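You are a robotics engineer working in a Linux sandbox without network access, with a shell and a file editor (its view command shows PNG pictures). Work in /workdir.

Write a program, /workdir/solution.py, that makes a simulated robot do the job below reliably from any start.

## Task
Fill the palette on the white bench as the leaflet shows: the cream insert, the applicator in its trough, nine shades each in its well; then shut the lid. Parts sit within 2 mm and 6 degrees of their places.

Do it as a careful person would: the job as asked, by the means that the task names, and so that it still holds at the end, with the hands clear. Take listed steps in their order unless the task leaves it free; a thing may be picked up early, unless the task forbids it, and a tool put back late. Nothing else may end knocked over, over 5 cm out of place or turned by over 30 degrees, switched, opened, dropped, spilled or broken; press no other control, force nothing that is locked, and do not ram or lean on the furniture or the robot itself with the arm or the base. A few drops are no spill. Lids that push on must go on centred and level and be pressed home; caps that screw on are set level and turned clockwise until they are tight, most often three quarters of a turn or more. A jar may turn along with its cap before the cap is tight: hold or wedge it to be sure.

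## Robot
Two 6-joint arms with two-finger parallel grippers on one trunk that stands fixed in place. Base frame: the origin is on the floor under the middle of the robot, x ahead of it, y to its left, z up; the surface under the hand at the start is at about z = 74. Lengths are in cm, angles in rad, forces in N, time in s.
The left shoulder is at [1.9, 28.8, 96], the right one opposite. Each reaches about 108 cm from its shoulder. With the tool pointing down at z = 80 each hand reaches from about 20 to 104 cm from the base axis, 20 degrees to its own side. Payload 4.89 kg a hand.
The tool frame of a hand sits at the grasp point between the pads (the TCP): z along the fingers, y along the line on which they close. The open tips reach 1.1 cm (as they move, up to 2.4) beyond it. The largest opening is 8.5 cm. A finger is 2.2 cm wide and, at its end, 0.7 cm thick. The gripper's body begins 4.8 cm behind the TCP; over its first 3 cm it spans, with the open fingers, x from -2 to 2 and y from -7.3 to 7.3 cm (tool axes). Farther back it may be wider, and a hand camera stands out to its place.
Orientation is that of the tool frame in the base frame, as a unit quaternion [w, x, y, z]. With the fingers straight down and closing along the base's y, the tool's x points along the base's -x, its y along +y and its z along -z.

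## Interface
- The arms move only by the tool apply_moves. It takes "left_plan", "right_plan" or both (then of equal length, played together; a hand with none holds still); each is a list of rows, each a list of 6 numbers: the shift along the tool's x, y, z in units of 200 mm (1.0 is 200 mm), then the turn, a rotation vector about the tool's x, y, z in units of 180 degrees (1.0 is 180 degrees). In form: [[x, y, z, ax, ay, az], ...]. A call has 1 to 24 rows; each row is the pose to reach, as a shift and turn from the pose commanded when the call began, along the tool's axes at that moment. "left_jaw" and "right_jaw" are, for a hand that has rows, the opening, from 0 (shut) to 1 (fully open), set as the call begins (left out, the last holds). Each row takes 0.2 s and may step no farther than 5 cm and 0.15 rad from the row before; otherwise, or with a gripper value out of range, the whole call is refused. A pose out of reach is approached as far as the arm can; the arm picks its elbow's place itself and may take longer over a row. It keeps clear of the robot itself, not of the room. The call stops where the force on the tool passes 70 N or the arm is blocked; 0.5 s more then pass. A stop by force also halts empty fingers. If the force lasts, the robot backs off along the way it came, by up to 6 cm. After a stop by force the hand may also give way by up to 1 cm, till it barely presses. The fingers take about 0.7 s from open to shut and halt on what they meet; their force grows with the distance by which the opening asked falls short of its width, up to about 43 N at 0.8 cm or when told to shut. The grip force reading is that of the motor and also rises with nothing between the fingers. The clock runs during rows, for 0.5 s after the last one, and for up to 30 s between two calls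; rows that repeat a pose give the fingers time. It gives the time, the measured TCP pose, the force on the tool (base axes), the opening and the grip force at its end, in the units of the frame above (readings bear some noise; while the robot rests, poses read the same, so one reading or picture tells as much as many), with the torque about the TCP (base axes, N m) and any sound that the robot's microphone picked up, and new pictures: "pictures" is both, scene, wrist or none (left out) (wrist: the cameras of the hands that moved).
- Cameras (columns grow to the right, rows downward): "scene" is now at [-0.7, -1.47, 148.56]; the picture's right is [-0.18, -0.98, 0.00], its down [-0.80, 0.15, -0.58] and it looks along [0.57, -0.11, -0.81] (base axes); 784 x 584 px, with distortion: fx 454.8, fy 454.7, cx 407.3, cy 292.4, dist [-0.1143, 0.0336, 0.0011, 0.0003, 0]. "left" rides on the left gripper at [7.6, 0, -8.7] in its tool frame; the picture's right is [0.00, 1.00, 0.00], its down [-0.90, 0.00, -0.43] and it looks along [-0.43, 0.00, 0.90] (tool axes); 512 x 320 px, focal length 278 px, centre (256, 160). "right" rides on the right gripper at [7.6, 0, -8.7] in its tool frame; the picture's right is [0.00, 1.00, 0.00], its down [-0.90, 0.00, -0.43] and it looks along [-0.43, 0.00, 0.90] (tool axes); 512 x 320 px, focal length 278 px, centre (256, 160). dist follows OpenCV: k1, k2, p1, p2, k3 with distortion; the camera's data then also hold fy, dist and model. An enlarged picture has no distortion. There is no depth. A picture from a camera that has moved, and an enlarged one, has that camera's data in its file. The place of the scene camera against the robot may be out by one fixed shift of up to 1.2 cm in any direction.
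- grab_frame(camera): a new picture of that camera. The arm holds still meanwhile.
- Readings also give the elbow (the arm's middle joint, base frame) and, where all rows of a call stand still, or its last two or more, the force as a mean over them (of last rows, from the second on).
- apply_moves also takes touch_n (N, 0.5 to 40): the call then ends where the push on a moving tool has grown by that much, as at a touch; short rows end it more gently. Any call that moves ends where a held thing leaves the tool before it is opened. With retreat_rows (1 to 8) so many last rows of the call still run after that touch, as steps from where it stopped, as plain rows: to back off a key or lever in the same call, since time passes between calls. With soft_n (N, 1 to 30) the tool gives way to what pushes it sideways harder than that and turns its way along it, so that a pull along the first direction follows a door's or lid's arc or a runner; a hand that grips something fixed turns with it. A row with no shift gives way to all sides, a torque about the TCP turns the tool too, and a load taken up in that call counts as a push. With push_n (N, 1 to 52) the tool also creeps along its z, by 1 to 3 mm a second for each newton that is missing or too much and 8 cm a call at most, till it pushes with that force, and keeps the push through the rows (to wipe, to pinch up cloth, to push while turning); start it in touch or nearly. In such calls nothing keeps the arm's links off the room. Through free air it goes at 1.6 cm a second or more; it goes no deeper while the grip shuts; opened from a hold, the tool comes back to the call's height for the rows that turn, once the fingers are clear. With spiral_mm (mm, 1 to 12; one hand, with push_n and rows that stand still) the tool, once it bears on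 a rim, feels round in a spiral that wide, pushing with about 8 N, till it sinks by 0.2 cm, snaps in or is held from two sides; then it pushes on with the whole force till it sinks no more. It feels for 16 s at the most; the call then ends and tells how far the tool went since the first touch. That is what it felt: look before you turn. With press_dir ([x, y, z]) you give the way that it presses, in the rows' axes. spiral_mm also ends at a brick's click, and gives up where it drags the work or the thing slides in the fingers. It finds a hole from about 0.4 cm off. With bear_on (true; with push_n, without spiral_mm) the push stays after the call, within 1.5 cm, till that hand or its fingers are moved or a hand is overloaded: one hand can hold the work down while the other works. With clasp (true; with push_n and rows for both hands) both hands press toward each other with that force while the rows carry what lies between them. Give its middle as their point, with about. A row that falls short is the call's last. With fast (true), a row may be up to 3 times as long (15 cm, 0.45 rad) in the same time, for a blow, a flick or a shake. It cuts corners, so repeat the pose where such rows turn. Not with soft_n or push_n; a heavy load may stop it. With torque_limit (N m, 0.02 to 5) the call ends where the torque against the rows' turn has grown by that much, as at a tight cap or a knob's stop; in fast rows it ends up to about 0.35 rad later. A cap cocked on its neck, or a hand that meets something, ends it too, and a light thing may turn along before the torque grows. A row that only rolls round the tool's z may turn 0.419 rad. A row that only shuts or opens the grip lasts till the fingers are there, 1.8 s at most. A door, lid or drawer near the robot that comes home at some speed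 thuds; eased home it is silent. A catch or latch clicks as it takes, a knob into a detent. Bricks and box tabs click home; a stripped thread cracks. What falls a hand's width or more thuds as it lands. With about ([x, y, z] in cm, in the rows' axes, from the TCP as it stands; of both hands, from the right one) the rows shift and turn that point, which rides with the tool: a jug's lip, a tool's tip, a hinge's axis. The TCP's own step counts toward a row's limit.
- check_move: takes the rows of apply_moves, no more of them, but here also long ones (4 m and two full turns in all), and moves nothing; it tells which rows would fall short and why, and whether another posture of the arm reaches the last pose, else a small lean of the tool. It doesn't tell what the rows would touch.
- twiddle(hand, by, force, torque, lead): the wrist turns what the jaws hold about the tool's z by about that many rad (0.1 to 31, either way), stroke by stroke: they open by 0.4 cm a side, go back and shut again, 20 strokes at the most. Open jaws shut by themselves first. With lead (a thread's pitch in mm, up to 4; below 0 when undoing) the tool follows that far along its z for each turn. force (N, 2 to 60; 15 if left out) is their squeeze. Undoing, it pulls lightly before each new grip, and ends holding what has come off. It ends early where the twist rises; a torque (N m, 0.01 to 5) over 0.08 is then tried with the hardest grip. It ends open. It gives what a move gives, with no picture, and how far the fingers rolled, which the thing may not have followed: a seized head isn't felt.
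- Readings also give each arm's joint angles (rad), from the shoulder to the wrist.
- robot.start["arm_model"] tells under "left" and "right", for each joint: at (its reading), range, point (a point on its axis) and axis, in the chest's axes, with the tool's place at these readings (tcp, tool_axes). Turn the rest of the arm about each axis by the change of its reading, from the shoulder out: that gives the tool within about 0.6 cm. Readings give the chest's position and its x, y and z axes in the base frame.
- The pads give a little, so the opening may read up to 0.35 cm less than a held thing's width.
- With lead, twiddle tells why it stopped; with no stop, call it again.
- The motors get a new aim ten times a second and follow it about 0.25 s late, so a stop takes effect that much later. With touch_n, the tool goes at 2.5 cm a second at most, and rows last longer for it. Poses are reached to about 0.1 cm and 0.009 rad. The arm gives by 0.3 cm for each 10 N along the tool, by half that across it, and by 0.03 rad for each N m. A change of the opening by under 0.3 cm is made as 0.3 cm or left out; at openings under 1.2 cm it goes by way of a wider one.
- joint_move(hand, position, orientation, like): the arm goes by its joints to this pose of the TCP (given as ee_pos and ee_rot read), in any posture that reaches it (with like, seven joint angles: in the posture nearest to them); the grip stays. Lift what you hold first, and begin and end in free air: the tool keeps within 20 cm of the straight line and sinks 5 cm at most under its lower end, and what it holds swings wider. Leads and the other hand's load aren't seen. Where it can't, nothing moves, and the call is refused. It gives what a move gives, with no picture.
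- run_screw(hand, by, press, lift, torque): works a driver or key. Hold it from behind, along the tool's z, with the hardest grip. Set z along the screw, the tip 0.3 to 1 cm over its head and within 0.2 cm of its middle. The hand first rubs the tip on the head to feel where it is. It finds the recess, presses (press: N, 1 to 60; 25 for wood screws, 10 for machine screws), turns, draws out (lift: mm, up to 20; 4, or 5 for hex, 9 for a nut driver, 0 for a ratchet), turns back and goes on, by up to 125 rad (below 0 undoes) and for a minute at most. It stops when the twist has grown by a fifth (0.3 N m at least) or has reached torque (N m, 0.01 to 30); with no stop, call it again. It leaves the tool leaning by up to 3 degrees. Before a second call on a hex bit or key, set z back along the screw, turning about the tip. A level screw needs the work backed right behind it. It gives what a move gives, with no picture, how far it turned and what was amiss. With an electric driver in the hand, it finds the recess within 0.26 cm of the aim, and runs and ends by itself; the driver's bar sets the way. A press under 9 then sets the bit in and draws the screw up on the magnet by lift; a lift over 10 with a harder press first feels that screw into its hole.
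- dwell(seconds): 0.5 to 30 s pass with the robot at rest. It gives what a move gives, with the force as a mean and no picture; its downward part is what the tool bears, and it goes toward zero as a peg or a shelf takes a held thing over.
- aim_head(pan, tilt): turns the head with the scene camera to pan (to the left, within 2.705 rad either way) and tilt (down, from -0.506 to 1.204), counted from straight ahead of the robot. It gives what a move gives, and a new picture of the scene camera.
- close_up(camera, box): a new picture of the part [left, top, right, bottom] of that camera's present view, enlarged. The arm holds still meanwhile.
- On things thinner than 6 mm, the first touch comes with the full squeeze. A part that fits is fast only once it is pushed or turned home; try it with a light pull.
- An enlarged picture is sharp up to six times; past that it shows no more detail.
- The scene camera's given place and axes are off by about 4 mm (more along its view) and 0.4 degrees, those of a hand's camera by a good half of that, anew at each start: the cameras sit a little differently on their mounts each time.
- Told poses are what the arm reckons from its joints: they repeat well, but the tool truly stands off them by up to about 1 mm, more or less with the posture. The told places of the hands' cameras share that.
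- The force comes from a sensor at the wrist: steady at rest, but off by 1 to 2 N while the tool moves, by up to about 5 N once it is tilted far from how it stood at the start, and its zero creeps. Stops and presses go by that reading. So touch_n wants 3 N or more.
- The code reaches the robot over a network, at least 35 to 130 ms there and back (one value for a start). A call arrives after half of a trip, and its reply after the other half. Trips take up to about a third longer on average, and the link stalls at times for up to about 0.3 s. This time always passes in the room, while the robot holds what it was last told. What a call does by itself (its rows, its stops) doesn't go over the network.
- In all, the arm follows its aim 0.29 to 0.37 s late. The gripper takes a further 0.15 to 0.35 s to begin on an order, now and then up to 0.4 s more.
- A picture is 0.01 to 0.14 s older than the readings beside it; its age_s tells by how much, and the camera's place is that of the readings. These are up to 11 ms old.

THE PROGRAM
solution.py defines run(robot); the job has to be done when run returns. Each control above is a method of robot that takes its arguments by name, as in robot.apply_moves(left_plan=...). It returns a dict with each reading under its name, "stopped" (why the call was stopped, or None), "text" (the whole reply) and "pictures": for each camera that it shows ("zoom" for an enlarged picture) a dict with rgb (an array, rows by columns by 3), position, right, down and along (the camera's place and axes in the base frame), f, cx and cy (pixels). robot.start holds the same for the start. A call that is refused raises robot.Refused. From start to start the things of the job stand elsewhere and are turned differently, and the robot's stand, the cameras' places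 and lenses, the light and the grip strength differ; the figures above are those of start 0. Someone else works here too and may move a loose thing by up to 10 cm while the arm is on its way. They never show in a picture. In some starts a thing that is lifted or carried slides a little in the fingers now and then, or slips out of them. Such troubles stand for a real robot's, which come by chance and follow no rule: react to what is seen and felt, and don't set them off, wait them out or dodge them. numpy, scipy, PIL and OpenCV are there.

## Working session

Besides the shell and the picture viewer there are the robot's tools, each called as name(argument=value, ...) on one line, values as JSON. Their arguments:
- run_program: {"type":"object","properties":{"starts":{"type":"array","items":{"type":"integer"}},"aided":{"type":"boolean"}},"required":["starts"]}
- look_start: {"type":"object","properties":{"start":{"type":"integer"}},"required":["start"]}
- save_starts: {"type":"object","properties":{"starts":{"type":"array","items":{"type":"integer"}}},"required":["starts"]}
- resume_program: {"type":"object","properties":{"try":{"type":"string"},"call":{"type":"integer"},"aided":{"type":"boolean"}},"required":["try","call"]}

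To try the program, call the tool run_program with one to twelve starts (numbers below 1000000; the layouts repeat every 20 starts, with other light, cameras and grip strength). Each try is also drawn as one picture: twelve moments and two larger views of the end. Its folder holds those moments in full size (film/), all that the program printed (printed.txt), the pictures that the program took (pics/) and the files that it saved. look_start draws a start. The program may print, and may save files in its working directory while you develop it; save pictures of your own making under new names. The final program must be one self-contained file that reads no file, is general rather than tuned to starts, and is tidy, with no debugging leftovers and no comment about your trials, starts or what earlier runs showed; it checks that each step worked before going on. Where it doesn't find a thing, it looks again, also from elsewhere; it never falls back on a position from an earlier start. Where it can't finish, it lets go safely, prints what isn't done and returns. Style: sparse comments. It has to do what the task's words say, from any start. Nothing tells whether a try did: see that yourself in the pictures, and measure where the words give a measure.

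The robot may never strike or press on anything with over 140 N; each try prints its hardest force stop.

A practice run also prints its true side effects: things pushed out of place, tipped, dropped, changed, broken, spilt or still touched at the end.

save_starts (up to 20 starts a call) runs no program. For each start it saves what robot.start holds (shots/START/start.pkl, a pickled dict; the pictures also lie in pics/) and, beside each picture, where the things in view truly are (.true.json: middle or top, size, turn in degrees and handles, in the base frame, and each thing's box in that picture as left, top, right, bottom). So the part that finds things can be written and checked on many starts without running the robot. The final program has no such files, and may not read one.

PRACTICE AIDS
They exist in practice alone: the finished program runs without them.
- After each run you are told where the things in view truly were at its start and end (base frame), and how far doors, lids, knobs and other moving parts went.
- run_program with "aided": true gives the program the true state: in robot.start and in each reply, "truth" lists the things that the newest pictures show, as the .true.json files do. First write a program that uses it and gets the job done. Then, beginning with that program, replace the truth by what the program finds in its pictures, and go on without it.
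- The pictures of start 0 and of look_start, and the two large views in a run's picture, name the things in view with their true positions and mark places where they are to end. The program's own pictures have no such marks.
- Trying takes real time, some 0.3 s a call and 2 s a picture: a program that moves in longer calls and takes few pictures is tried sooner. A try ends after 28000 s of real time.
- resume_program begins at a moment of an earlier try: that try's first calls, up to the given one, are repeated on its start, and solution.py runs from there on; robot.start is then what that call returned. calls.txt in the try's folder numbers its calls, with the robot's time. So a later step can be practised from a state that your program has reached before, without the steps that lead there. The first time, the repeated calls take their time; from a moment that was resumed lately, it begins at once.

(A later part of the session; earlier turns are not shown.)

```bash
cd /workdir && wc -l src/* && cat src/a_vision.py
```

```text
  488 src/a_vision.py
  128 src/b_hand.py
  529 src/c_job.py
   59 src/d_debug.py
 1204 total
"""Fills the eyeshadow palette as its leaflet shows and shuts the lid. Lengths in cm, angles in rad."""
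import copy
import itertools

import cv2
import numpy as np
from scipy import fft, ndimage
from scipy.optimize import least_squares
from scipy.spatial.transform import Rotation

UP = np.array([0.0, 0.0, 1.0])
QUARTER = np.pi / 2
BENCH = 74.0

# The leaflet's rows, from the hinge toward the trough.
LEAFLET = [["ivory", "peach", "lemon"], ["pink", "coral", "marigold"], ["lilac", "berry", "cocoa"]]

# Each shade's shape, hue with its leeway (degrees), saturation, and brightness over that of the tray.
SHADES = {
    "ivory": ("square", 40, 25, (0.0, 0.4), (1.6, 99)),
    "peach": ("round", 26, 9, (0.45, 0.88), (1.45, 99)),
    "lemon": ("square", 52, 10, (0.55, 1.01), (1.2, 99)),
    "pink": ("square", -8, 14, (0.3, 0.7), (1.2, 99)),
    "coral": ("round", 3, 7, (0.55, 1.01), (1.45, 99)),
    "marigold": ("square", 33, 8, (0.8, 1.01), (1.2, 99)),
    "lilac": ("square", -92, 25, (0.2, 0.65), (1.2, 99)),
    "berry": ("round", -34, 20, (0.6, 1.01), (0.7, 99)),
    "cocoa": ("round", 19, 9, (0.45, 1.01), (0.4, 1.45)),
}

# The palette's frame lies in the middle of its rim's plane, with y toward the hinge.
PALETTE_HALF = (6.2, 7.25)
PALETTE_HEIGHT = 1.2
POCKET_Y, POCKET_HALF, POCKET_DEPTH = 1.05, 5.5, 0.48
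TROUGH_Y, TROUGH_HALF = -5.75, 0.8
HINGE_Y, LID_LENGTH, LID_OPEN, LID_SHUT_HEIGHT = 7.2, 14.5, np.radians(140), 0.4
INSERT_HALF, INSERT_THICK, WELL_HALF, PITCH = 5.45, 0.3, 1.36, 3.4
PAN_HALF, POWDER_HALF, PAN_THICK = 1.3, 1.245, 0.35
STICK_RADIUS, HANDLE_HALF, FERRULE_END, STICK_HALF = 0.35, 2.62, 3.63, 5.05
WELLS = {shade: np.array([(column - 1) * PITCH, (1 - row) * PITCH, 0.0])
         for row, shades in enumerate(LEAFLET) for column, shade in enumerate(shades)}


# ---------------------------------------------------------------- geometry

def wrap(angle, period=2 * np.pi):
    return (angle + period / 2) % period - period / 2


def spin(vector):
    return Rotation.from_rotvec(vector).as_matrix()


def apart(a, b):
    return float(np.hypot(*(a - b)[:2]))


def grid(xs, ys):
    return np.array([[x, y, 0.0] for x in xs for y in ys])


class Pose:
    def __init__(self, place, axes):
        self.p, self.R = np.array(place, float), np.array(axes, float)

    @classmethod
    def level(cls, place, yaw):
        return cls(place, spin(UP * yaw))

    def __call__(self, points):
        return self.p + np.asarray(points, float) @ self.R.T

    def __matmul__(self, other):
        return Pose(self(other.p), self.R @ other.R)

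    def local(self, points):
        return (points - self.p) @ self.R

    def inverse(self):
        return Pose(-self.p @ self.R, self.R.T)

    def nudged(self, change):
        """Shifted and turned along its own axes."""
        return Pose(self(change[:3]), self.R @ spin(change[3:]))

    def moved(self, shift):
        return Pose(self.p + shift, self.R)

    def at_height(self, z):
        return Pose([*self.p[:2], z], self.R)

    def change_to(self, other):
        return np.r_[self.local(other.p), Rotation.from_matrix(self.R.T @ other.R).as_rotvec()]

    @property
    def yaw(self):
        return float(np.arctan2(self.R[1, 0] - self.R[0, 1], self.R[0, 0] + self.R[1, 1]))

    @property
    def tilt(self):
        return float(np.arccos(np.clip(self.R[2, 2], -1, 1)))


def inside_boxes(points, boxes):
    """How far points lie outside the nearest box; boxes are pairs of low and high corners."""
    points = points[..., None, :]
    return np.maximum(boxes[:, 0] - points, points - boxes[:, 1]).max(-1).min(-1)


def behind_boxes(eye, points, boxes):
    ray = points[..., None, :] - eye
    ray = np.where(np.abs(ray) < 1e-9, 1e-9, ray)
    a, b = (boxes[:, 0] - eye) / ray, (boxes[:, 1] - eye) / ray
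    enter, leave = np.minimum(a, b).max(-1), np.maximum(a, b).min(-1)
    return ((enter < leave) & (enter < 1) & (leave > 0)).any(-1)


# ---------------------------------------------------------------- pictures

def white_of(rgb):
    """The colour cast: the commonest tint among the bright pixels."""
    pixels = rgb[::3, ::3].reshape(-1, 3).astype(float)
    pixels = pixels[(pixels.max(1) < 250) & (pixels.min(1) > 30)]
    if len(pixels) < 50:
        return np.ones(3)
    tint = np.log(pixels) - np.log(pixels).mean(1, keepdims=True)
    weight = pixels.min(1) ** 2
    mode = np.average(tint, 0, weight)
    for spread in (0.2, 0.1, 0.05, 0.05):
        mode = np.average(tint, 0, weight * np.exp(-((tint - mode) ** 2).sum(1) / (2 * spread ** 2)) + 1e-9)
    return np.exp(mode)


def hue_saturation(rgb):
    hsv = cv2.cvtColor(np.asarray(rgb, np.float32).reshape(1, -1, 3), cv2.COLOR_RGB2HSV)[0]
    return wrap(hsv[:, 0], 360), hsv[:, 1]


class View:
    """A picture with its camera; `boxes`, in the frame `tool`, hide what lies behind them."""

    def __init__(self, picture, white=None, mount=np.zeros(6), tool=None, boxes=None):
        self.white = white_of(picture["rgb"]) if white is None else white
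        self.image = (picture["rgb"] / self.white).astype(np.float32)
        self.told = Pose(picture["position"], np.array([picture[k] for k in ("right", "down", "along")]).T)
        self.camera = self.told.nudged(mount)
        self.focal, self.centre = picture["f"], np.array([picture["cx"], picture["cy"]]) - 0.5
        self.tool, self.boxes = tool, boxes
        self.brightest = np.percentile(self.image[::4, ::4].min(-1), 90)
        self.searches = {}

    def pixels(self, points):
        q = self.camera.local(points)
        return self.focal * q[..., :2] / np.maximum(q[..., 2:], 1e-3) + self.centre

    def density(self, point):
        return self.focal / np.linalg.norm(point - self.camera.p)

    def shows(self, points):
        pixels = self.pixels(points)
        seen = ((pixels > 1) & (pixels < np.array(self.image.shape[1::-1]) - 2)).all(-1)
        if self.boxes is not None:
            seen &= ~behind_boxes(self.tool.local(self.camera.p), self.tool.local(points), self.boxes)
        return seen

    def colours(self, points, blur=0.0):
        image = cv2.GaussianBlur(self.image, (0, 0), blur) if blur > 0.4 else self.image
        pixels = self.pixels(points).astype(np.float32)
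        rows = pixels.reshape(-1, pixels.shape[-2], 2)
        found = cv2.remap(image, rows[..., 0], rows[..., 1], cv2.INTER_LINEAR, borderMode=cv2.BORDER_REPLICATE)
        return found.reshape(*pixels.shape[:-1], 3)

    def hidden_by(self, boxes):
        view = copy.copy(self)
        view.boxes = np.r_[self.boxes, boxes]
        return view

    def visible_colours(self, points):
        return self.colours(points)[self.shows(points)]

    def on_plane(self, pixels, pose, camera=None, height=0.0):
        """Where the pixels' rays come to that height in a pose's frame."""
        camera = camera or self.camera
        rays = np.c_[(pixels - self.centre) / self.focal, np.ones(len(pixels))] @ camera.R.T @ pose.R
        eye = pose.local(camera.p)
        return eye + rays * ((height - eye[2]) / rays[:, 2])[:, None]


# ---------------------------------------------------------------- outlines

SAMPLES = 9
EDGE_SWELL = 0.015


def edge(start, end, normal, wall, piece, height=0.0):
    """A straight top edge in pieces; its normal points off the face, over a wall that deep."""
    start, end = np.array([*start, height]), np.array([*end, height])
    count = max(1, round(np.linalg.norm(end - start) / piece))
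    points = np.linspace(start, end, count * SAMPLES).reshape(count, SAMPLES, 3)
    return [(row, np.tile([*normal, 0.0], (SAMPLES, 1)), wall) for row in points]


def rectangle(middle, half, outward, wall, piece, corner=0.2):
    pieces = []
    for axis, sign in itertools.product((0, 1), (-1, 1)):
        normal = np.eye(2)[axis] * sign
        along = np.eye(2)[1 - axis] * (half[1 - axis] - corner)
        foot = np.array(middle[:2]) + normal * half[axis]
        pieces += edge(foot - along, foot + along, normal * outward, wall, piece)
    return pieces


def circle(radius, wall, count):
    angles = np.linspace(0, 2 * np.pi, count * SAMPLES, endpoint=False).reshape(count, SAMPLES)
    normals = np.stack([np.cos(angles), np.sin(angles), 0 * angles], -1)
    return [(row * radius, row, wall) for row in normals]


class Outline:
    """Edge pieces, with `contrast`, which rates the colour profiles taken across them."""

    def __init__(self, pieces, contrast):
        self.points, self.normals, self.walls = (np.array(column) for column in zip(*pieces))
        self.contrast = contrast


def orange_ends(profiles):
    return -np.gradient(profiles[..., 0] - profiles[..., 2], axis=-1)


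def cream_ends(profiles):
    return -np.gradient(profiles.mean(-1), axis=-1)


def colour_changes(profiles):
    slope = np.gradient(profiles, axis=-2)
    grey = slope.mean(-1, keepdims=True)
    return np.sqrt(((slope - grey) ** 2).sum(-1) + 0.4 * grey[..., 0] ** 2)


def tint_changes(profiles):
    """Rises where the colour departs from that of the face, whatever the shading."""
    tint = profiles[:, :4].mean(1, keepdims=True) + 1e-3
    tint /= np.linalg.norm(tint, axis=-1, keepdims=True)
    foreign = np.linalg.norm(profiles - (profiles * tint).sum(-1, keepdims=True) * tint, axis=-1)
    ceiling = np.linalg.norm(profiles[:, :4].mean(1), axis=-1, keepdims=True) + 40
    return np.gradient(np.minimum(foreign, ceiling), axis=-1)


def trace(view, pose, outline, reach):
    """Finds, within reach of each piece, the first clear edge met on the way off the face."""
    density = view.density(pose.p)
    step = max(0.5 / density, reach / 40)
    offsets = np.arange(-reach - 2 * step, reach + 2.5 * step, step)
    middle, normal = outline.points[:, SAMPLES // 2], outline.normals[:, SAMPLES // 2]
    eye = pose.local(view.camera.p)
    wall_shown = np.maximum(((eye - middle) * normal).sum(1) * outline.walls / eye[2], 0)
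    points = pose(outline.points[:, :, None] + outline.normals[:, :, None] * offsets[:, None])
    usable = view.shows(pose(outline.points[:, ::SAMPLES // 2])).all(1)
    ranked = np.sort(view.colours(points), axis=1)
    profiles = ndimage.gaussian_filter1d(ranked[:, 2:-2].mean(1), max(0.7, 0.012 / step), axis=1)
    strength = outline.contrast(profiles) / (step * density)
    inner = strength[:, 1:-1]
    peaks = (inner >= strength[:, :-2]) & (inner > strength[:, 2:])
    peaks &= inner > np.maximum(0.4 * inner.max(1, keepdims=True), 0.5)
    found = np.flatnonzero(usable & peaks.any(1))
    at = peaks[found].argmax(1) + 1
    before, top, after = (strength[found, at + k] for k in (-1, 0, 1))
    shift = offsets[at] + step * 0.5 * (before - after) / (before - 2 * top + after)
    pixels = view.pixels(pose(middle[found] + normal[found] * shift[:, None]))
    scale = np.sqrt(0.012 ** 2 + (0.4 / density) ** 2 + wall_shown[found] ** 2)
    return Trace(view, pixels, middle[found], normal[found], scale, int(usable.sum()))


class Trace:
    def __init__(self, view, pixels, points, normals, scale, sought):
        self.view, self.pixels, self.points, self.normals = view, pixels, points, normals
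        self.scale, self.sought = scale, sought

    def misfit(self, pose, camera=None, swell=0.0):
        seen = self.view.on_plane(self.pixels, pose, camera, self.points[:, 2])
        return (((seen - self.points) * self.normals).sum(1) - swell) / self.scale


def solve(misfit, spread, start, leeway):
    """Robust least squares over parameters that are zero but for `spread`."""
    spread = np.asarray(spread, float)

    def residuals(scaled):
        errors = misfit(scaled * spread)
        return np.r_[np.sign(errors) * leeway * np.sqrt(np.log1p((errors / leeway) ** 2)), scaled]

    return least_squares(residuals, start / spread, method="lm", xtol=1e-4, ftol=1e-4).x * spread


def fit(views, outline, guess, spread, reach=0.3):
    """Refines a pose on the edges in the views. Gives it with the share of edges that agree."""
    change = np.zeros(7)
    for distance, leeway in ((reach, 8), (reach * 0.7, 4), (0.12, 2), (0.1, 1.5)):
        pose = guess.nudged(change[:6])
        traces = [trace(view, pose, outline, max(distance, 3 / view.density(pose.p))) for view in views]

        def misfit(values):
            trial = guess.nudged(values[:6])
            return np.concatenate([t.misfit(trial, swell=values[6]) for t in traces])

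        change = solve(misfit, (*spread, EDGE_SWELL), change, leeway)
    pose = guess.nudged(change[:6])
    agreeing = [t.normals[np.abs(t.misfit(pose, swell=change[6])) < 2.5] for t in traces]
    normals = np.concatenate(agreeing)[:, :2]
    if np.linalg.eigvalsh(normals.T @ normals)[0] < 1.5:
        return pose, 0.0
    return pose, min(len(good) / t.sought for good, t in zip(agreeing, traces) if t.sought)


def calibrate(views, outline, guess):
    """Finds the camera's true seat on the hand from views of one level outline at a known height."""
    traces = []
    for view, start in views:
        pose, _ = fit([view], outline, start, (0.3, 0.3, 0.4, 0.01, 0.01, 0.03), 0.4)
        traces.append(trace(view, pose, outline, max(0.1, 3 / view.density(pose.p))))

    def misfit(values):
        pose = guess.nudged(np.r_[values[6:8], 0, 0, 0, values[8]])
        return np.concatenate([t.misfit(pose, t.view.told.nudged(values[:6])) for t in traces])

    values = np.zeros(9)
    for leeway in (20, 4, 1.5):
        values = solve(misfit, (0.3, 0.3, 0.3, 0.006, 0.006, 0.006, 1, 1, 0.1), values, leeway)
    share = np.sum(np.abs(misfit(values)) < 2.5) / max(1, sum(t.sought for t in traces))
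    return values[:6], guess.nudged(np.r_[values[6:8], 0, 0, 0, values[8]]), share


# ---------------------------------------------------------------- searching a picture

def candidates(view, outline, centre, radius, yaws, density, count):
    """Level poses near `centre` at which the picture's edges run along the outline, best first."""
    size = np.abs(outline.points).max() * np.sqrt(2)
    cells = fft.next_fast_len(int(2 * (radius + size) * density) + 2)
    axis = (np.arange(cells) - cells // 2) / density
    points = centre + np.stack([*np.meshgrid(axis, axis, indexing="ij"), np.zeros((cells, cells))], -1)
    plan = np.log(view.colours(points, 0.5 * view.density(centre) / density) + 12)
    plan = cv2.GaussianBlur(plan, (0, 0), 0.8)
    slope = np.gradient(plan, axis=0) + 1j * np.gradient(plan, axis=1)
    grey = slope.mean(-1, keepdims=True)
    slope = np.concatenate([2 * (slope - grey), grey], -1)
    seen = cv2.resize(view.shows(points[::2, ::2]).astype(np.float32), (cells, cells))
    field = (slope ** 2).sum(-1) / ((np.abs(slope) ** 2).sum(-1) + 0.03 ** 2)
    spectrum = fft.fft2((field * seen).astype(np.complex64))
    places, normals = (a.reshape(-1, 3) @ [1, 1j, 0] for a in (outline.points, outline.normals))
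    scores = []
    for yaw in yaws:
        turned = places * np.exp(1j * yaw) * density
        template = np.zeros((cells, cells), np.complex64)
        at = np.round(turned.real).astype(int), np.round(turned.imag).astype(int)
        np.add.at(template, at, (normals * np.exp(1j * yaw)) ** 2 / len(places))
        scores.append(fft.ifft2(spectrum * fft.fft2(template).conj()).real)
    scores = np.array(scores) * (np.abs(points - centre).max(-1) <= radius)
    peaks = np.argwhere((scores > 0.2) & (scores == ndimage.maximum_filter(scores, (3, 5, 5), mode="wrap")))
    peaks = sorted(map(tuple, peaks), key=lambda peak: -scores[peak])[:count]
    return [(float(scores[peak]), Pose.level(points[peak[1:]], yaws[peak[0]])) for peak in peaks]


def share_of(colours, hue, hue_range, low, high=1.01):
    if len(colours) == 0:
        return 0.0
    hues, saturations = hue_saturation(colours)
    hue_fits = (np.abs(wrap(hues - hue, 360)) < hue_range) | (saturations < 0.16)
    return float(np.mean(hue_fits & (saturations >= low) & (saturations < high)))


def tray_around(view, points):
    """The brightness at the points if they lie on a dark tray, else None."""
    colours = view.visible_colours(points)
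    if len(colours) < len(points) / 3:
        return None
    colour = np.median(colours, 0)
    return colour.mean() if colour.mean() < 0.65 * view.brightest and np.ptp(colour) < 0.25 * colour.max() else None


class Part:
    """What can be searched for: an outline, the turns at which it repeats and a test of its colours."""

    def spot(self, view, centre, radius, avoid=()):
        """The best match in the picture as (score, pose), or None."""
        yaws = np.arange(self.turns) * self.period / self.turns
        key = (id(self.outline), *centre, radius)
        if key not in view.searches:
            view.searches[key] = candidates(view, self.outline, centre, radius, yaws, self.density, 150)
        rated = [(score * self.likeness(view, pose), pose) for score, pose in view.searches[key]
                 if all(apart(pose.p, place) > 1.5 for place in avoid)]
        best = max(rated, key=lambda match: match[0], default=(0, None))
        return best if best[0] > self.least else None

    def corners(self, pose):
        (x, y), (low, high) = self.half, self.heights
        return pose(list(itertools.product((-x, x), (-y, y), (low, high))))

    def box(self, pose):
        corners = self.corners(pose)
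        return np.array([[corners.min(0), corners.max(0)]])


class Palette(Part):
    name, period, turns, density, least = "palette", 2 * np.pi, 90, 3.5, 0.35
    outline = Outline(edge((-5.9, -7.25), (5.9, -7.25), (0, -1), PALETTE_HEIGHT, 1.3)
                      + edge((-6.2, -6.9), (-6.2, 6.5), (-1, 0), PALETTE_HEIGHT, 1.3)
                      + edge((6.2, -6.9), (6.2, 6.5), (1, 0), PALETTE_HEIGHT, 1.3)
                      + rectangle((0, POCKET_Y), (POCKET_HALF, POCKET_HALF), -1, POCKET_DEPTH, 1.3, 0.4)
                      + rectangle((0, TROUGH_Y), (POCKET_HALF, TROUGH_HALF), -1, 0.8, 1.3, 0.4),
                      orange_ends)

    def rim_share(self, view, pose):
        rim = np.r_[grid((-5.85, 5.85), np.linspace(-6.5, 6.5, 14)), grid(np.linspace(-5, 5, 11), (-6.9, -4.7, 6.9))]
        return share_of(view.visible_colours(pose(rim)), 24, 13, 0.5)

    def likeness(self, view, pose):
        trough = grid(np.linspace(-5, 5, 11), TROUGH_Y + np.linspace(-0.6, 0.6, 7))
        green = share_of(view.visible_colours(pose(trough)), 110, 50, 0.25)
        return self.rim_share(view, pose) * min(1.0, 0.3 + green / 0.15)


def well_edges(middles, piece):
    return [part for middle in middles
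            for part in rectangle(middle, (WELL_HALF, WELL_HALF), -1, INSERT_THICK, piece)]


class Insert(Part):
    name, period, turns, density, least = "insert", QUARTER, 30, 6, 0.3
    half, heights = (INSERT_HALF, INSERT_HALF), (-INSERT_THICK, 0.0)
    width, opening, squeeze = 2 * (PITCH - WELL_HALF), 5.2, 3.65
    outline = Outline(well_edges(WELLS.values(), 0.8) + rectangle((0, 0), (INSERT_HALF,) * 2, 1, INSERT_THICK, 1.3),
                      cream_ends)

    def likeness(self, view, pose):
        lines = PITCH * np.array([-1.5, -0.5, 0.5, 1.5])
        along = np.linspace(-5, 5, 9)
        return share_of(view.visible_colours(pose(np.r_[grid(lines, along), grid(along, lines)])), 40, 25, 0.0, 0.5)


class Applicator(Part):
    name, period, turns, density, least = "applicator", np.pi, 45, 8, 0.3
    half, heights = (STICK_HALF, STICK_RADIUS), (-STICK_RADIUS, STICK_RADIUS)
    width, opening, squeeze = 2 * STICK_RADIUS, 2.0, 0.3
    outline = Outline([piece for side in (-1, 1) for piece in
                       edge((-2.4, side * STICK_RADIUS), (2.4, side * STICK_RADIUS), (0, side), 0, 0.6)
                       + edge((side * HANDLE_HALF, -0.12), (side * HANDLE_HALF, 0.12), (side, 0), 0, 0.12, 0.34)
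                       + edge((side * FERRULE_END, -0.12), (side * FERRULE_END, 0.12), (side, 0), 0, 0.12, 0.28)],
                      colour_changes)

    def likeness(self, view, pose):
        handle, *ends = (view.visible_colours(pose(grid(xs, (-0.1, 0, 0.1)) + 0.2 * UP)) for xs in (
            np.linspace(-2.2, 2.2, 9), (-3.3, -3.1, -2.9), (2.9, 3.1, 3.3), (-4.6, -4.3, -4.0), (4.0, 4.3, 4.6)))
        if min(len(colours) for colours in (handle, *ends)) == 0:
            return 0.0
        copper = min(share_of(ferrule, 28, 16, 0.25) for ferrule in ends[:2])
        dark = max(np.median(tip) for tip in ends[2:]) < 0.45 * np.median(handle)
        on_tray = tray_around(view, pose(grid(np.linspace(-2, 2, 5), (-1.6, 1.6)))) is not None
        return dark * share_of(handle, 40, 25, 0.0, 0.45) * min(1.0, 3 * copper) * (1.0 if on_tray else 0.7)


class Pan(Part):
    density, least = 10, 0.4
    half, heights = (PAN_HALF, PAN_HALF), (-PAN_THICK, 0.0)
    width, opening, squeeze = 2 * PAN_HALF, 3.4, 2.2
    outlines = {"square": Outline(rectangle((0, 0), (POWDER_HALF,) * 2, 1, 0, 0.5), tint_changes),
                "round": Outline(circle(POWDER_HALF, 0, 16), tint_changes)}

    def __init__(self, name):
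        self.name = name
        self.shape, self.hue, self.hue_range, self.saturation, self.over_tray = SHADES[name]
        self.outline = self.outlines[self.shape]
        self.period, self.turns = (QUARTER, 12) if self.shape == "square" else (0.0, 1)

    def likeness(self, view, pose):
        colours = view.visible_colours(pose(grid(*[np.linspace(-0.65, 0.65, 5)] * 2)))
        if len(colours) < 10:
            return 0.0
        colour = np.median(colours, 0)
        if not share_of(colour[None], self.hue, self.hue_range, *self.saturation):
            return 0.0
        around = pose(self.outline.points[:, 0] + self.outline.normals[:, 0] * 0.45)
        if self.name == "ivory" and colour.max() < 0.8 * np.median(view.colours(around).max(-1)):
            return 0.0
        tray = tray_around(view, pose(self.outline.points[:, 0] * 1.9))
        if tray is None:
            return 0.7
        return float(self.over_tray[0] < colour.max() / tray < self.over_tray[1])
```

```bash
cd /workdir && cat src/b_hand.py src/d_debug.py build.sh
```

```text
PALETTE, INSERT, APPLICATOR = Palette(), Insert(), Applicator()
PANS = [Pan(shade) for shade in WELLS]


# ---------------------------------------------------------------- hands

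# A hand's pose is that of its grasp point with z up, y along the closing line and the camera toward -x.
FLIP = np.diag([-1.0, 1.0, -1.0])
FULL_OPENING = 8.5


def tip_reach(width):
    return float(np.interp(width, (0, 1.7, 2.6, 3.4, 4.3, 5.1, 6.8, 8.5),
                           (2.39, 2.43, 2.39, 2.31, 2.19, 2.07, 1.66, 1.08)))


def tips_at(point, yaw, width):
    return Pose.level(point + UP * tip_reach(width), yaw)


def finger_boxes(width):
    half, tip = width / 2, -tip_reach(width)
    slices = ((1.1, 0.8, 0.0, 1.6), (1.2, 1.3, 1.6, 3.2), (1.4, 2.4, 3.2, 4.4), (2.0, 3.4, 4.4, 6.5))
    return np.array([np.sort([[-x, side * (half + 0.12), tip + low], [x, side * (half + y), tip + high]], 0)
                     for side in (-1, 1) for x, y, low, high in slices])


def hand_boxes(width):
    links = min(7.3, width / 2 + 5)
    body = [[[-2, -links, 4.1], [2, links, 7.8]], [[-4, -5, 7.8], [4, 5, 40]], [[-9.5, -4.5, 6.9], [0, 4.5, 12]]]
    return np.r_[finger_boxes(width), body]


def picture_of(reply):
    return next(iter(reply["pictures"].values()))


def zoom_box(frame, camera, point, half):
    """The part of a camera's frame that shows `half` cm to all sides of the point."""
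    size = np.array(frame.image.shape[1::-1], float)
    q = camera.local(point)
    extent = size / 2 * np.clip(half * frame.focal / q[2] / (size[1] / 2), 1 / 6, 1)
    middle = np.clip(frame.focal * q[:2] / q[2] + frame.centre, extent, size - extent)
    return [int(round(value)) for value in (*(middle - extent), *(middle + extent))]


class Hand:
    def __init__(self, robot, name, reply):
        self.robot, self.name, self.side = robot, name, 1 if name == "left" else -1
        self.clicked = False
        self.read(reply)
        self.aim = self.pose
        self.frame = View(picture_of(robot.grab_frame(camera=name)))
        self.camera_seat = self.pose.inverse() @ self.frame.told
        self.white, self.mount, self.rim = None, np.zeros(6), None
        self.parked = False

    def read(self, reply):
        w, x, y, z = reply[self.name + "_ee_rot"]
        self.pose = Pose(reply[self.name + "_ee_pos"], Rotation.from_quat([x, y, z, w]).as_matrix() @ FLIP)
        self.width = reply[self.name + "_gripper_width"]
        self.grip = reply[self.name + "_grip_force"]
        self.lift = reply[self.name + "_contact_force"][2]
        self.stopped = reply.get("stopped")
        self.clicked |= any("heard" in line and "click" in line for line in reply.get("text", "").splitlines())

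    @property
    def tips(self):
        return self.pose.p[2] - tip_reach(self.width)

    def holds(self, part):
        return abs(self.width - part.width) < 0.2 and self.grip > 5

    def play(self, poses, width=None, **options):
        """One call through these poses. Tells whether it ran to its end."""
        changes = np.array([self.aim.change_to(pose) for pose in poses])
        options[self.name + "_plan"] = np.c_[changes[:, :3] @ FLIP / 20, changes[:, 3:] @ FLIP / np.pi].tolist()
        if width is not None:
            options[self.name + "_jaw"] = float(np.clip(width / FULL_OPENING, 0, 1))
        self.read(self.robot.apply_moves(**options))
        self.parked = False
        lag = poses[-1].change_to(self.pose)
        arrived = not self.stopped and np.linalg.norm(lag[:3]) < 0.6 and np.linalg.norm(lag[3:]) < 0.04
        self.aim = poses[-1].nudged(lag / 2) if arrived else self.pose
        return arrived

    def go(self, *goals, width=None, step=4.5, rest=0, **options):
        """Straight lines through level poses."""
        poses, place, yaw = [], self.aim.p, self.aim.yaw
        for goal in goals:
            count = int(np.ceil(max(np.linalg.norm(goal.p - place) / step, abs(goal.yaw - yaw) / 0.12, 1e-3)))
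            poses += [Pose.level(place + (goal.p - place) * k / count, yaw + (goal.yaw - yaw) * k / count)
                      for k in range(1, count + 1)]
            place, yaw = goal.p, goal.yaw
        poses += poses[-1:] * rest
        return all(self.play(poses[k:k + 24], width, **options) for k in range(0, len(poses), 24))

    def go_to_height(self, z, **options):
        return self.go(self.aim.at_height(z), **options)

    def set_jaw(self, width):
        self.play([self.aim] * 3, width)

    def feel_down_to(self, z, step=0.1):
        """Lowers the hand gently. Tells whether it met something on the way."""
        self.go_to_height(z, step=step, touch_n=3)
        return bool(self.stopped)

    def settle(self, goal):
        """Works the joints' friction out with small shakes until the hand stands on the goal."""
        for _ in range(7):
            error = self.pose.change_to(goal)
            if np.hypot(*error[:2]) < 0.022 and abs(error[2]) < 0.06 and abs(error[5]) < 0.004:
                return
            target = self.aim.nudged(0.7 * error)
            shakes = ((-0.15, 0.15, 0.1), (0.1, -0.1, 0), (-0.05, 0.05, 0), (0, 0, 0), (0, 0, 0))
            if not self.play([Pose(target(shake), target.R) for shake in shakes]):
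                return

    def look(self, point=None, half=None):
        if point is None:
            reply = self.robot.grab_frame(camera=self.name)
        else:
            box = zoom_box(self.frame, self.pose @ self.camera_seat, point, half)
            reply = self.robot.close_up(camera=self.name, box=box)
        return View(picture_of(reply), self.white, self.mount, self.pose, finger_boxes(self.width))


# ======== development only
import pickle, functools, time, traceback
np.set_printoptions(suppress=True, linewidth=200, precision=3)
LOG = []; TRUE = {}; OUT = open('trace.txt', 'w'); STATE = dict(calls=0, depth=0)
def _f(v):
    if isinstance(v, Pose): return '<%.2f %.2f %.2f y%.1f t%.3f>' % (*v.p, np.degrees(v.yaw), v.tilt)
    if isinstance(v, (Part, Hand)): return v.name
    if isinstance(v, View): return 'V%s' % getattr(v, 'n', '')
    if isinstance(v, (tuple, list)): return '(' + ' '.join(map(_f, v)) + ')'
    if isinstance(v, (float, np.floating)): return '%.2f' % v
    if isinstance(v, np.ndarray): return str(v.round(3)) if v.size < 8 else 'arr'
    if isinstance(v, (Job, Outline)): return ''
    return str(v)
def note(*a):
    print('[%d]' % STATE['calls'] + ' ' * STATE['depth'], *map(_f, a), file=OUT, flush=True)
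def _wrap(owner, name, before=False):
    raw = owner.__dict__[name] if isinstance(owner, type) else owner[name]
    static = isinstance(raw, staticmethod); fn = raw.__func__ if static else raw
    def w(*a, **k):
        if before: note('>', name, *a)
        STATE['depth'] += 1
        try: r = fn(*a, **k)
        finally: STATE['depth'] -= 1
        note('<', name, *(() if before else a), '->', r); return r
    if isinstance(owner, type): setattr(owner, name, staticmethod(w) if static else w)
    else: owner[name] = w
for n in 'fill search sweep survey prepare make_room pinch_home roll_home swing_lid'.split(): _wrap(Job, n, True)
for n in 'measure_palette touch_front grip in_hand find_place check is_seated press_lid route put_in'.split(): _wrap(Job, n)
_wrap(globals(), 'fit'); _wrap(globals(), 'calibrate'); _wrap(Hand, 'feel_down_to'); _wrap(Part, 'spot')
_init = View.__init__
def _vinit(self, picture, white=None, mount=np.zeros(6), tool=None, boxes=None):
    _init(self, picture, white, mount, tool, boxes); self.n = len(LOG)
    LOG.append(dict(pic=dict(picture, rgb=cv2.imencode('.png', picture['rgb'])[1]), white=white, mount=mount, tool=tool and (tool.p, tool.R), boxes=boxes))
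View.__init__ = _vinit
_settle = Hand.settle
def _s(self, goal):
    c = STATE['calls']; _settle(self, goal); note('settle', STATE['calls'] - c, self.pose.change_to(goal))
Hand.settle = _s
_jaw = Hand.set_jaw
def _j(self, w):
    _jaw(self, w); note('jaw', w, '->', self.width, self.grip, 'lift', self.lift, self.pose)
Hand.set_jaw = _j
class Spy:
    def __init__(s, r): s.r = r; s.start = r.start; s.Refused = r.Refused
    def __getattr__(s, n):
        def call(**k):
            r = getattr(s.r, n)(**k); STATE['calls'] += 1
            for o in r.get('truth', []): TRUE[o['name']] = o
            h = [l for l in r.get('text', '').splitlines() if 'heard' in l or 'short' in l]
            if h or (r.get('stopped') and 'touch_n' not in k): note('!!', (r.get('stopped') or '')[:110], *[x[:150] for x in h])
            return r
        return call
_run = run
def run(robot):
    try: _run(Spy(robot))
    except Exception: print(traceback.format_exc()[-900:])
    pickle.dump(LOG, open('views.pkl', 'wb'))
#!/bin/bash
# ./build.sh [extra files...]   or  ./build.sh final
cd /workdir
if [ "$1" = final ]; then cat src/a_vision.py src/b_hand.py src/c_job.py > solution.py
else cat src/a_vision.py src/b_hand.py src/c_job.py src/d_debug.py "$@" > solution.py; fi
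python3 -m py_compile solution.py && wc -l solution.py
```

```bash
cd /workdir && sed -n 1,400p src/c_job.py
```

```text
# ---------------------------------------------------------------- the job

GRIP_DEPTH = 0.55
CARRY_HEIGHT = 1.9
SAFE_HEIGHT = 13.5
LEVEL = (0.3, 0.3, 0.3, 0.002, 0.002, 0.05)
FREE = (0.3, 0.3, 0.6, 0.2, 0.2, 0.1)
LOOKALIKES = {"peach": "cocoa", "cocoa": "peach"}


class Stuck(Exception):
    """The job can't go on."""


def yaws_like(yaw, period):
    """The wrist's turns that match a yaw, those with the camera toward the robot first."""
    period = period or np.pi / 12
    return sorted((y for y in wrap(yaw, period) + period * np.arange(-12, 13) if abs(y) < 2.2), key=abs)


def lid_edge(angle, length=LID_LENGTH):
    return np.array([0.0, HINGE_Y - length * np.cos(angle), length * np.sin(angle)])


OPEN_LID = np.array([lid_edge(LID_OPEN, length) + [x, 0, 0] for length in np.linspace(0.5, LID_LENGTH, 15)
                     for x in np.linspace(-PALETTE_HALF[0], PALETTE_HALF[0], 13)])


def lid_gap(palette, poses, boxes):
    lid = palette(OPEN_LID)
    return min(inside_boxes(pose.local(lid), boxes).min() for pose in poses)


def between(start, goal):
    count = int(max(np.linalg.norm(goal.p - start.p), 6 * abs(goal.yaw - start.yaw))) + 2
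    return [Pose.level(place, yaw) for place, yaw in
            zip(np.linspace(start.p, goal.p, count), np.linspace(start.yaw, goal.yaw, count))]


class Job:
    def __init__(self, robot):
        self.robot = robot
        self.hands = [Hand(robot, name, robot.start) for name in ("left", "right")]
        self.seen, self.false_leads = {}, []
        self.home = None
        self.left_to_do = [INSERT, APPLICATOR, *PANS]

    @property
    def palette(self):
        return self.seen["palette"]

    @property
    def safe(self):
        """The height of the grasp point at which the fingers pass over the open lid."""
        return self.palette.p[2] + SAFE_HEIGHT

    def place_of(self, hand, part):
        """Where a part's top, or the applicator's axis, is to end."""
        if part is APPLICATOR:
            offset = [0, TROUGH_Y, -0.5]
        else:
            offset = WELLS.get(part.name, 0) + np.array([0, POCKET_Y, -POCKET_DEPTH - part.heights[0]])
        return self.palette.at_height(hand.rim) @ Pose.level(offset, 0)

    # ------------------------------------------------------------ getting about

    def park(self, hand):
        if not hand.parked:
            if self.home is not None and hand.aim.p[2] < self.safe - 0.5:
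                hand.go_to_height(self.safe)
            hand.go(Pose.level([min(hand.aim.p[0], 65), hand.aim.p[1], BENCH + 34], hand.aim.yaw),
                    Pose.level([55, 45 * hand.side, BENCH + 40], 0))
            hand.parked = True

    def hand_for(self, point):
        hand, other = self.hands if point[1] > self.palette.p[1] + 2 else self.hands[::-1]
        self.park(other)
        if hand.rim is None:
            self.prepare(hand)
        return hand

    def fly(self, hand, goal, **options):
        """Over the lid to a pose, with a straight way up and down."""
        path = [hand.aim.at_height(self.safe)] if hand.aim.p[2] < self.safe - 0.5 else []
        if goal.p[2] < self.safe:
            path.append(goal.at_height(self.safe))
        return hand.go(*path, goal, rest=1, **options)

    def look_down(self, hand, point, yaw, half=None, height=0.0, past=3.0, **options):
        stand = Pose.level([*point[:2], self.safe + height], yaw)
        self.fly(hand, stand.nudged(np.r_[past, 0, 0, 0, 0, 0]), **options)
        return hand.look(point, half) if half else hand.look()

    def route(self, hand, goal, boxes):
        """The lowest short way to the goal that keeps clear of the lid."""
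        start = hand.aim
        margin = min(1.2, lid_gap(self.palette, (start, goal), boxes) - 0.15)

        def clear(path):
            return all(lid_gap(self.palette, between(a, b), boxes) > margin for a, b in zip([start] + path, path))

        if clear([goal]):
            return [goal]
        level = max(start.p[2], goal.p[2])
        around = self.palette(grid(np.arange(-18, 19, 3), np.arange(-3, 31, 3)))
        stops = [np.array([*p[:2], level + rise]) for p in around for rise in (0, 3, 6)
                 if np.hypot(*p[:2]) > 33 and p[0] < max(start.p[0], goal.p[0]) + 6]
        stops.sort(key=lambda p: apart(p, start.p) + apart(p, goal.p) + 6 * (p[2] - level))
        for stop in stops:
            for yaw in (start.yaw, goal.yaw):
                if clear([Pose.level(stop, yaw), goal]):
                    return [Pose.level(stop, yaw), goal]
        return [start.at_height(self.safe + 1), goal.at_height(self.safe + 1), goal]

    def carry(self, hand, part, held, goal):
        boxes = np.r_[hand_boxes(hand.width), part.box(held)]
        for stop in self.route(hand, goal, boxes):
            if not hand.go(stop, step=3, rest=1) or not hand.holds(part):
                return False
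        return True

    # ------------------------------------------------------------ finding things

    def avoided(self, part):
        others = [self.seen[name].p for name in self.seen if name == LOOKALIKES.get(part.name)]
        return others + [place for name, place in self.false_leads if name == part.name]

    def best_match(self, part, searches):
        matches = [match for view, centre, radius in searches
                   if (match := part.spot(view, centre, radius, self.avoided(part)))]
        last = self.seen.get(part.name)
        if matches:
            _, self.seen[part.name] = max(
                matches, key=lambda match: match[0] - (apart(match[1].p, last.p) / 150 if last else 0))
        return bool(matches)

    def survey(self, parts, pan=0.0):
        """Looks over the bench with the head camera."""
        for hand in self.hands:
            self.park(hand)
        frame = View(picture_of(self.robot.aim_head(pan=pan, tilt=0.92)))
        searches = []
        for y in (36, 0, -36):
            centre = np.array([57, y, BENCH + 1.4])
            reply = self.robot.close_up(camera="scene", box=zoom_box(frame, frame.camera, centre, 26))
            searches.append((View(picture_of(reply), frame.white), centre, 27))
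        return all([self.best_match(part, searches) for part in parts])

    def sweep(self, part):
        """Looks over the bench with the hands' cameras, from above the leaflet's height."""
        searches = []
        for hand, other in (self.hands, self.hands[::-1]):
            self.park(other)
            for x, y in itertools.product((40, 58, 74), (6, 34)):
                centre = np.array([x, y * hand.side, BENCH + 1.0])
                hand.go(Pose.level([x - 3, centre[1], BENCH + 33], 0), rest=1)
                searches.append((hand.look(centre, 16), centre, 16))
        return self.best_match(part, searches)

    def search(self, part, hand=None):
        """Looks for a part from several sides of where it was, then all over the bench."""
        if part.name in self.seen and hand:
            centre = np.array([*self.seen[part.name].p[:2], BENCH + 1.0])
            for yaw, past in ((0, -3), (1.5, -3), (-1.5, -3), (0, -10)):
                view = self.look_down(hand, centre, yaw, 14, height=9, past=past)
                if self.best_match(part, [(view, centre, 13)]):
                    return
        if not (self.survey([part]) or self.sweep(part) or self.survey([part], 0.4) or self.survey([part], -0.4)):
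            raise Stuck(f"the {part.name} is nowhere to be seen")

    def measure_palette(self, hand):
        for _ in range(4):
            guess = self.palette.at_height(hand.rim or BENCH + PALETTE_HEIGHT)
            view = self.look_down(hand, guess.p, yaws_like(guess.yaw, QUARTER)[0], past=-2)
            match = PALETTE.spot(view, guess.p, 12)
            if match and apart(match[1].p, guess.p) > 3:
                self.seen["palette"] = match[1]
            elif match:
                depth = 0.03 if hand.rim else 0.4
                pose, share = fit([view], PALETTE.outline, match[1], (0.3, 0.3, depth, 0.002, 0.002, 0.05), 0.5)
                if share > 0.6:
                    self.seen["palette"] = Pose.level([*pose.p[:2], guess.p[2]], pose.yaw)
                    return view
            else:
                self.search(PALETTE, hand)
        raise Stuck("the palette can't be measured")

    def touch_front(self, hand, height):
        """Sets the fingertips on the palette's front wall, or on the lid over it. Gives their height."""
        yaw = yaws_like(self.palette.yaw + QUARTER, np.pi)[0]
        above = tips_at(self.palette([0, TROUGH_Y, height + 0.9]), yaw, 2.6)
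        self.fly(hand, above, width=2.6)
        return hand.tips if hand.feel_down_to(above.p[2] - 1.8) else None

    def prepare(self, hand):
        """Feels the rim's height and learns, from views of the palette, how the camera sits on the hand."""
        for _ in range(3):
            first = self.measure_palette(hand)
            hand.white = first.white
            rim = self.touch_front(hand, 0.0)
            if rim is None:
                continue
            centre = self.palette.at_height(rim).p
            hand.go(hand.aim.moved(4 * UP))
            hand.go(Pose.level(centre + 7 * UP, yaws_like(self.palette.yaw, QUARTER)[0]), rest=1)
            views = [first, hand.look()] + [self.look_down(hand, centre, yaw, 10, past=-1) for yaw in (1.4, -1.4)]
            matches = [PALETTE.spot(view, centre, 2) for view in views]
            if all(matches):
                mount, pose, share = calibrate([(view, match[1]) for view, match in zip(views, matches)],
                                               PALETTE.outline, self.palette.at_height(rim))
                if share > 0.75:
                    hand.mount, hand.rim, self.seen["palette"] = mount, rim, pose
                    return
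        raise Stuck(f"the {hand.name} camera can't be checked against the palette")

    # ------------------------------------------------------------ picking up

    def grip_yaw(self, part, pose, palette):
        """The wrist's turn for a grip that keeps clear of the lid, or None."""
        boxes = hand_boxes(part.opening)
        yaws = yaws_like(pose.yaw, part.period)
        if pose.tilt > 0.15 and part in PANS:
            downhill = np.arctan2(pose.R[1, 2], pose.R[0, 2])
            yaws.sort(key=lambda yaw: round(abs(wrap(yaw - downhill, np.pi)), 1))
        gaps = [lid_gap(palette, [tips_at(pose.p + UP * rise, yaw, part.opening) for rise in (-GRIP_DEPTH, 2, 5)],
                        boxes) for yaw in yaws]
        return next((yaw for margin in (1.2, 0.4) for yaw, gap in zip(yaws, gaps) if gap > margin), None)

    def slide_palette(self, hand, shift):
        """Draws the palette over the bench with the fingertips on its front wall."""
        self.measure_palette(hand)
        if self.touch_front(hand, 0.0) is not None:
            hand.go(hand.aim.moved(-0.2 * UP))
            hand.go(hand.aim.moved(shift), step=0.4, rest=1)
            self.seen["palette"] = self.palette.moved(shift)
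        self.measure_palette(hand)

    def make_room(self, hand, part, pose, attempt):
        away = spin(UP * (0, 0.7, -0.7)[attempt % 3]) @ -self.palette.R[:, 1]
        needed = (d for d in np.arange(0.5, 8, 0.5)
                  if self.grip_yaw(part, pose, self.palette.moved(away * d)) is not None)
        self.slide_palette(hand, away * (next(needed, 4.0) + 0.3))

    def measure(self, part, views, guess):
        """A loose part's pose, which may be tilted, and how well it fits."""
        best = fit(views, part.outline, guess, FREE)
        if best[1] < 0.75:
            leans = [guess.nudged(np.r_[0, 0, 0, 0.35 * np.cos(a), 0.35 * np.sin(a), 0]) for a in QUARTER * np.arange(4)]
            best = max([best] + [fit(views, part.outline, lean, FREE) for lean in leans], key=lambda found: found[1])
        return best

    def pick(self, part):
        """Finds a part and grips it. Gives the hand and the part's pose in it."""
        shifts = 0
        for _ in range(8):
            if part.name not in self.seen:
                self.search(part)
            guess = self.seen[part.name]
            hand = self.hand_for(guess.p)
            yaw = self.grip_yaw(part, guess, self.palette)
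            if yaw is None:
                yaw = yaws_like(self.palette.yaw + QUARTER, 0)[0]
            size = max(part.half)
            far = self.look_down(hand, guess.p, yaw, size + 2.8, past=4 - size * 0.6, width=part.opening)
            match = part.spot(far, guess.p, 2.8, self.avoided(part))
            if not match:
                self.search(part, hand)
                continue
            pose, share = fit([far], part.outline, match[1], (0.3, 0.3, 1.0, 0.1, 0.1, 0.1))
            self.seen[part.name] = pose = pose if share > 0.5 else match[1]
            yaw = self.grip_yaw(part, pose, self.palette)
            if yaw is None:
                self.make_room(hand, part, pose, shifts)
                shifts += 1
                continue
            above = Pose.level([*pose.p[:2], max(pose.p[2], hand.rim + 0.5)], yaw)
            self.fly(hand, tips_at(above.p + 1.5 * UP, yaw, part.opening))
            pose, share = self.measure(part, [far, hand.look(pose.p, size + 1)], pose)
            if share < 0.55:
                continue
            self.seen[part.name] = pose
            held = self.grip(hand, part, pose, yaw)
            if held:
                return hand, held
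        raise Stuck(f"the {part.name} can't be picked up")

    def grip(self, hand, part, pose, yaw):
        if part.period:
            yaw += wrap(pose.yaw - yaw, part.period)
        goal = tips_at(pose.p - GRIP_DEPTH * UP, yaw, part.width)
        hand.go(goal.at_height(hand.aim.p[2]))
        hand.go(goal.moved((GRIP_DEPTH + 0.5 + 1.3 * np.sin(pose.tilt)) * UP))
        hand.feel_down_to(goal.p[2])
        if hand.tips < pose.p[2] - 0.12:
            hand.set_jaw(part.squeeze)
            if hand.holds(part):
                held = hand.pose.inverse() @ pose
                held = held.nudged(np.r_[0, 0, 0, 0, 0, -held.yaw])
                return Pose(held.p * [1, 0, 1], held.R)
            hand.set_jaw(part.opening)
        return None

    # ------------------------------------------------------------ putting in

    def in_hand(self, hand, view, part, held):
        """Measures the held part anew, for it may have slid in the fingers."""
        starts = [(0, 0)] + [(x, lean) for x in (0, -0.5, 0.5, -1, 1) for lean in (0, -0.3, 0.3) if x or lean]
        best = (None, 0.55)
        for x, lean in starts:
            start = hand.pose @ held.nudged(np.r_[x, 0, 0, 0, lean, 0])
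            best = max(best, fit([view], part.outline, start, (0.4, 0.1, 0.4, 0.01, 0.2, 0.02)), key=lambda f: f[1])
            if best[1] > 0.8:
                break
        if best[0] is None:
            return None
        pose, expected = best[0], hand.pose @ held
        change = expected.change_to(pose)
        if abs(change[2]) < 0.22 and abs(change[4]) < 0.07:
            start = expected.nudged(np.r_[change[0] + 0.7 * change[2], change[1], 0, 0, 0, 0])
            steady, share = fit([view], part.outline, start, (0.2, 0.1, 0.02, 0.005, 0.005, 0.02), 0.15)
            pose = steady if share > best[1] - 0.2 else pose
        return hand.pose.inverse() @ pose

    def find_place(self, hand, view, part, held):
        """Measures the part's place from close by. None if the palette isn't where it was."""
        boxes = part.box(held) + np.array([[-0.1], [0.1]])
        frame = hand.look().hidden_by(boxes)
        palette = self.palette.at_height(hand.rim)
        if PALETTE.rim_share(frame, palette) < 0.6:
            return None
        steady = (0.15, 0.15, 0.02, 0.001, 0.001, 0.005)
        if part not in PANS:
            pose, share = fit([frame], PALETTE.outline, palette, steady)
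            if share < 0.6:
                return None
            self.seen["palette"] = Pose.level([*pose.p[:2], hand.rim], pose.yaw)
            return self.place_of(hand, part)
        lower = PAN_THICK - INSERT_THICK
        well = Outline(well_edges([(0, 0)], 0.5), cream_ends)
        pose, share = fit([view.hidden_by(boxes)], well, self.place_of(hand, part).moved(-lower * UP), steady)
        return pose.moved(lower * UP) if share > 0.6 else None

    def stand_over(self, hand, part, held, place, yaw, height):
        """The hand's pose that has the part over its place and nothing lower than `height` over the rim."""
        yaw += wrap(place.yaw - held.yaw - yaw, part.period or QUARTER)
        middle = spin(UP * yaw) @ held(UP * sum(part.heights) / 2)
        lowest = min(-tip_reach(hand.width), part.corners(held)[:, 2].min())
        return Pose.level([*(place.p - middle)[:2], hand.rim + height - lowest], yaw)

    def put_in(self, hand, part, held):
        """Carries a part to its place and lets it go there. Gives the place, or None if the part is lost."""
        lowest = min(-tip_reach(hand.width), part.corners(held)[:, 2].min())
        hand.go_to_height(hand.rim + CARRY_HEIGHT - lowest, step=1)
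        for _ in range(6):
            if not hand.holds(part):
                return None
            place = self.place_of(hand, part)
            yaw = yaws_like(place.yaw, part.period or QUARTER)[0]
            lookout = self.stand_over(hand, part, held, place, yaw, CARRY_HEIGHT)
            if part in PANS:
                lookout = lookout.nudged(np.r_[2.0, 0, 0, 0, 0, 0])
            if not self.carry(hand, part, held, lookout):
                continue
            if part is INSERT:
                hand.go(lookout.moved(-1.2 * UP), step=1, rest=1)
            view = hand.look(hand.pose([-0.4, 0, -2.4]), max(3.0, part.half[0] * 1.1))
            held = self.in_hand(hand, view, part, held) or held
            place = self.find_place(hand, view, part, held)
            if place is None:
                self.measure_palette(hand)
                self.fly(hand, self.stand_over(hand, part, held, self.place_of(hand, part), yaw, CARRY_HEIGHT))
                continue
            goal = self.stand_over(hand, part, held, place, yaw, 0.1)
            hand.go(goal.at_height(hand.aim.p[2]))
            hand.go(goal.moved(0.6 * UP), step=1)
            if hand.feel_down_to(goal.p[2], 0.15):
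                hand.go(hand.aim.moved(UP))
                continue
            hand.settle(goal)
            if not hand.holds(part):
                return None
            now = self.in_hand(hand, hand.look(hand.pose(held.p), part.half[0] + 0.8), part, held) or held
            if np.linalg.norm(now.p - held.p) > 0.1 or abs(now.tilt - held.tilt) > 0.06:
                held = now
                hand.go(hand.aim.moved(UP))
                continue
            if part is INSERT:
                hand.feel_down_to(hand.aim.p[2] - 0.1 - POCKET_DEPTH)
            hand.set_jaw(part.width + 0.65)
            return place
        raise Stuck(f"the {part.name} can't be brought to its place")

    def check(self, hand, part, place):
        """Looks at a part from two heights. Gives its pose, or None if it isn't near its place."""
        size = max(part.half)
        hand.go_to_height(hand.rim + 2.0 + tip_reach(hand.width), rest=1)
        near = hand.look(place.p, size + 1.2)
        far = self.look_down(hand, place.p, hand.aim.yaw, size + 1.2, past=4 - size * 0.6)
```

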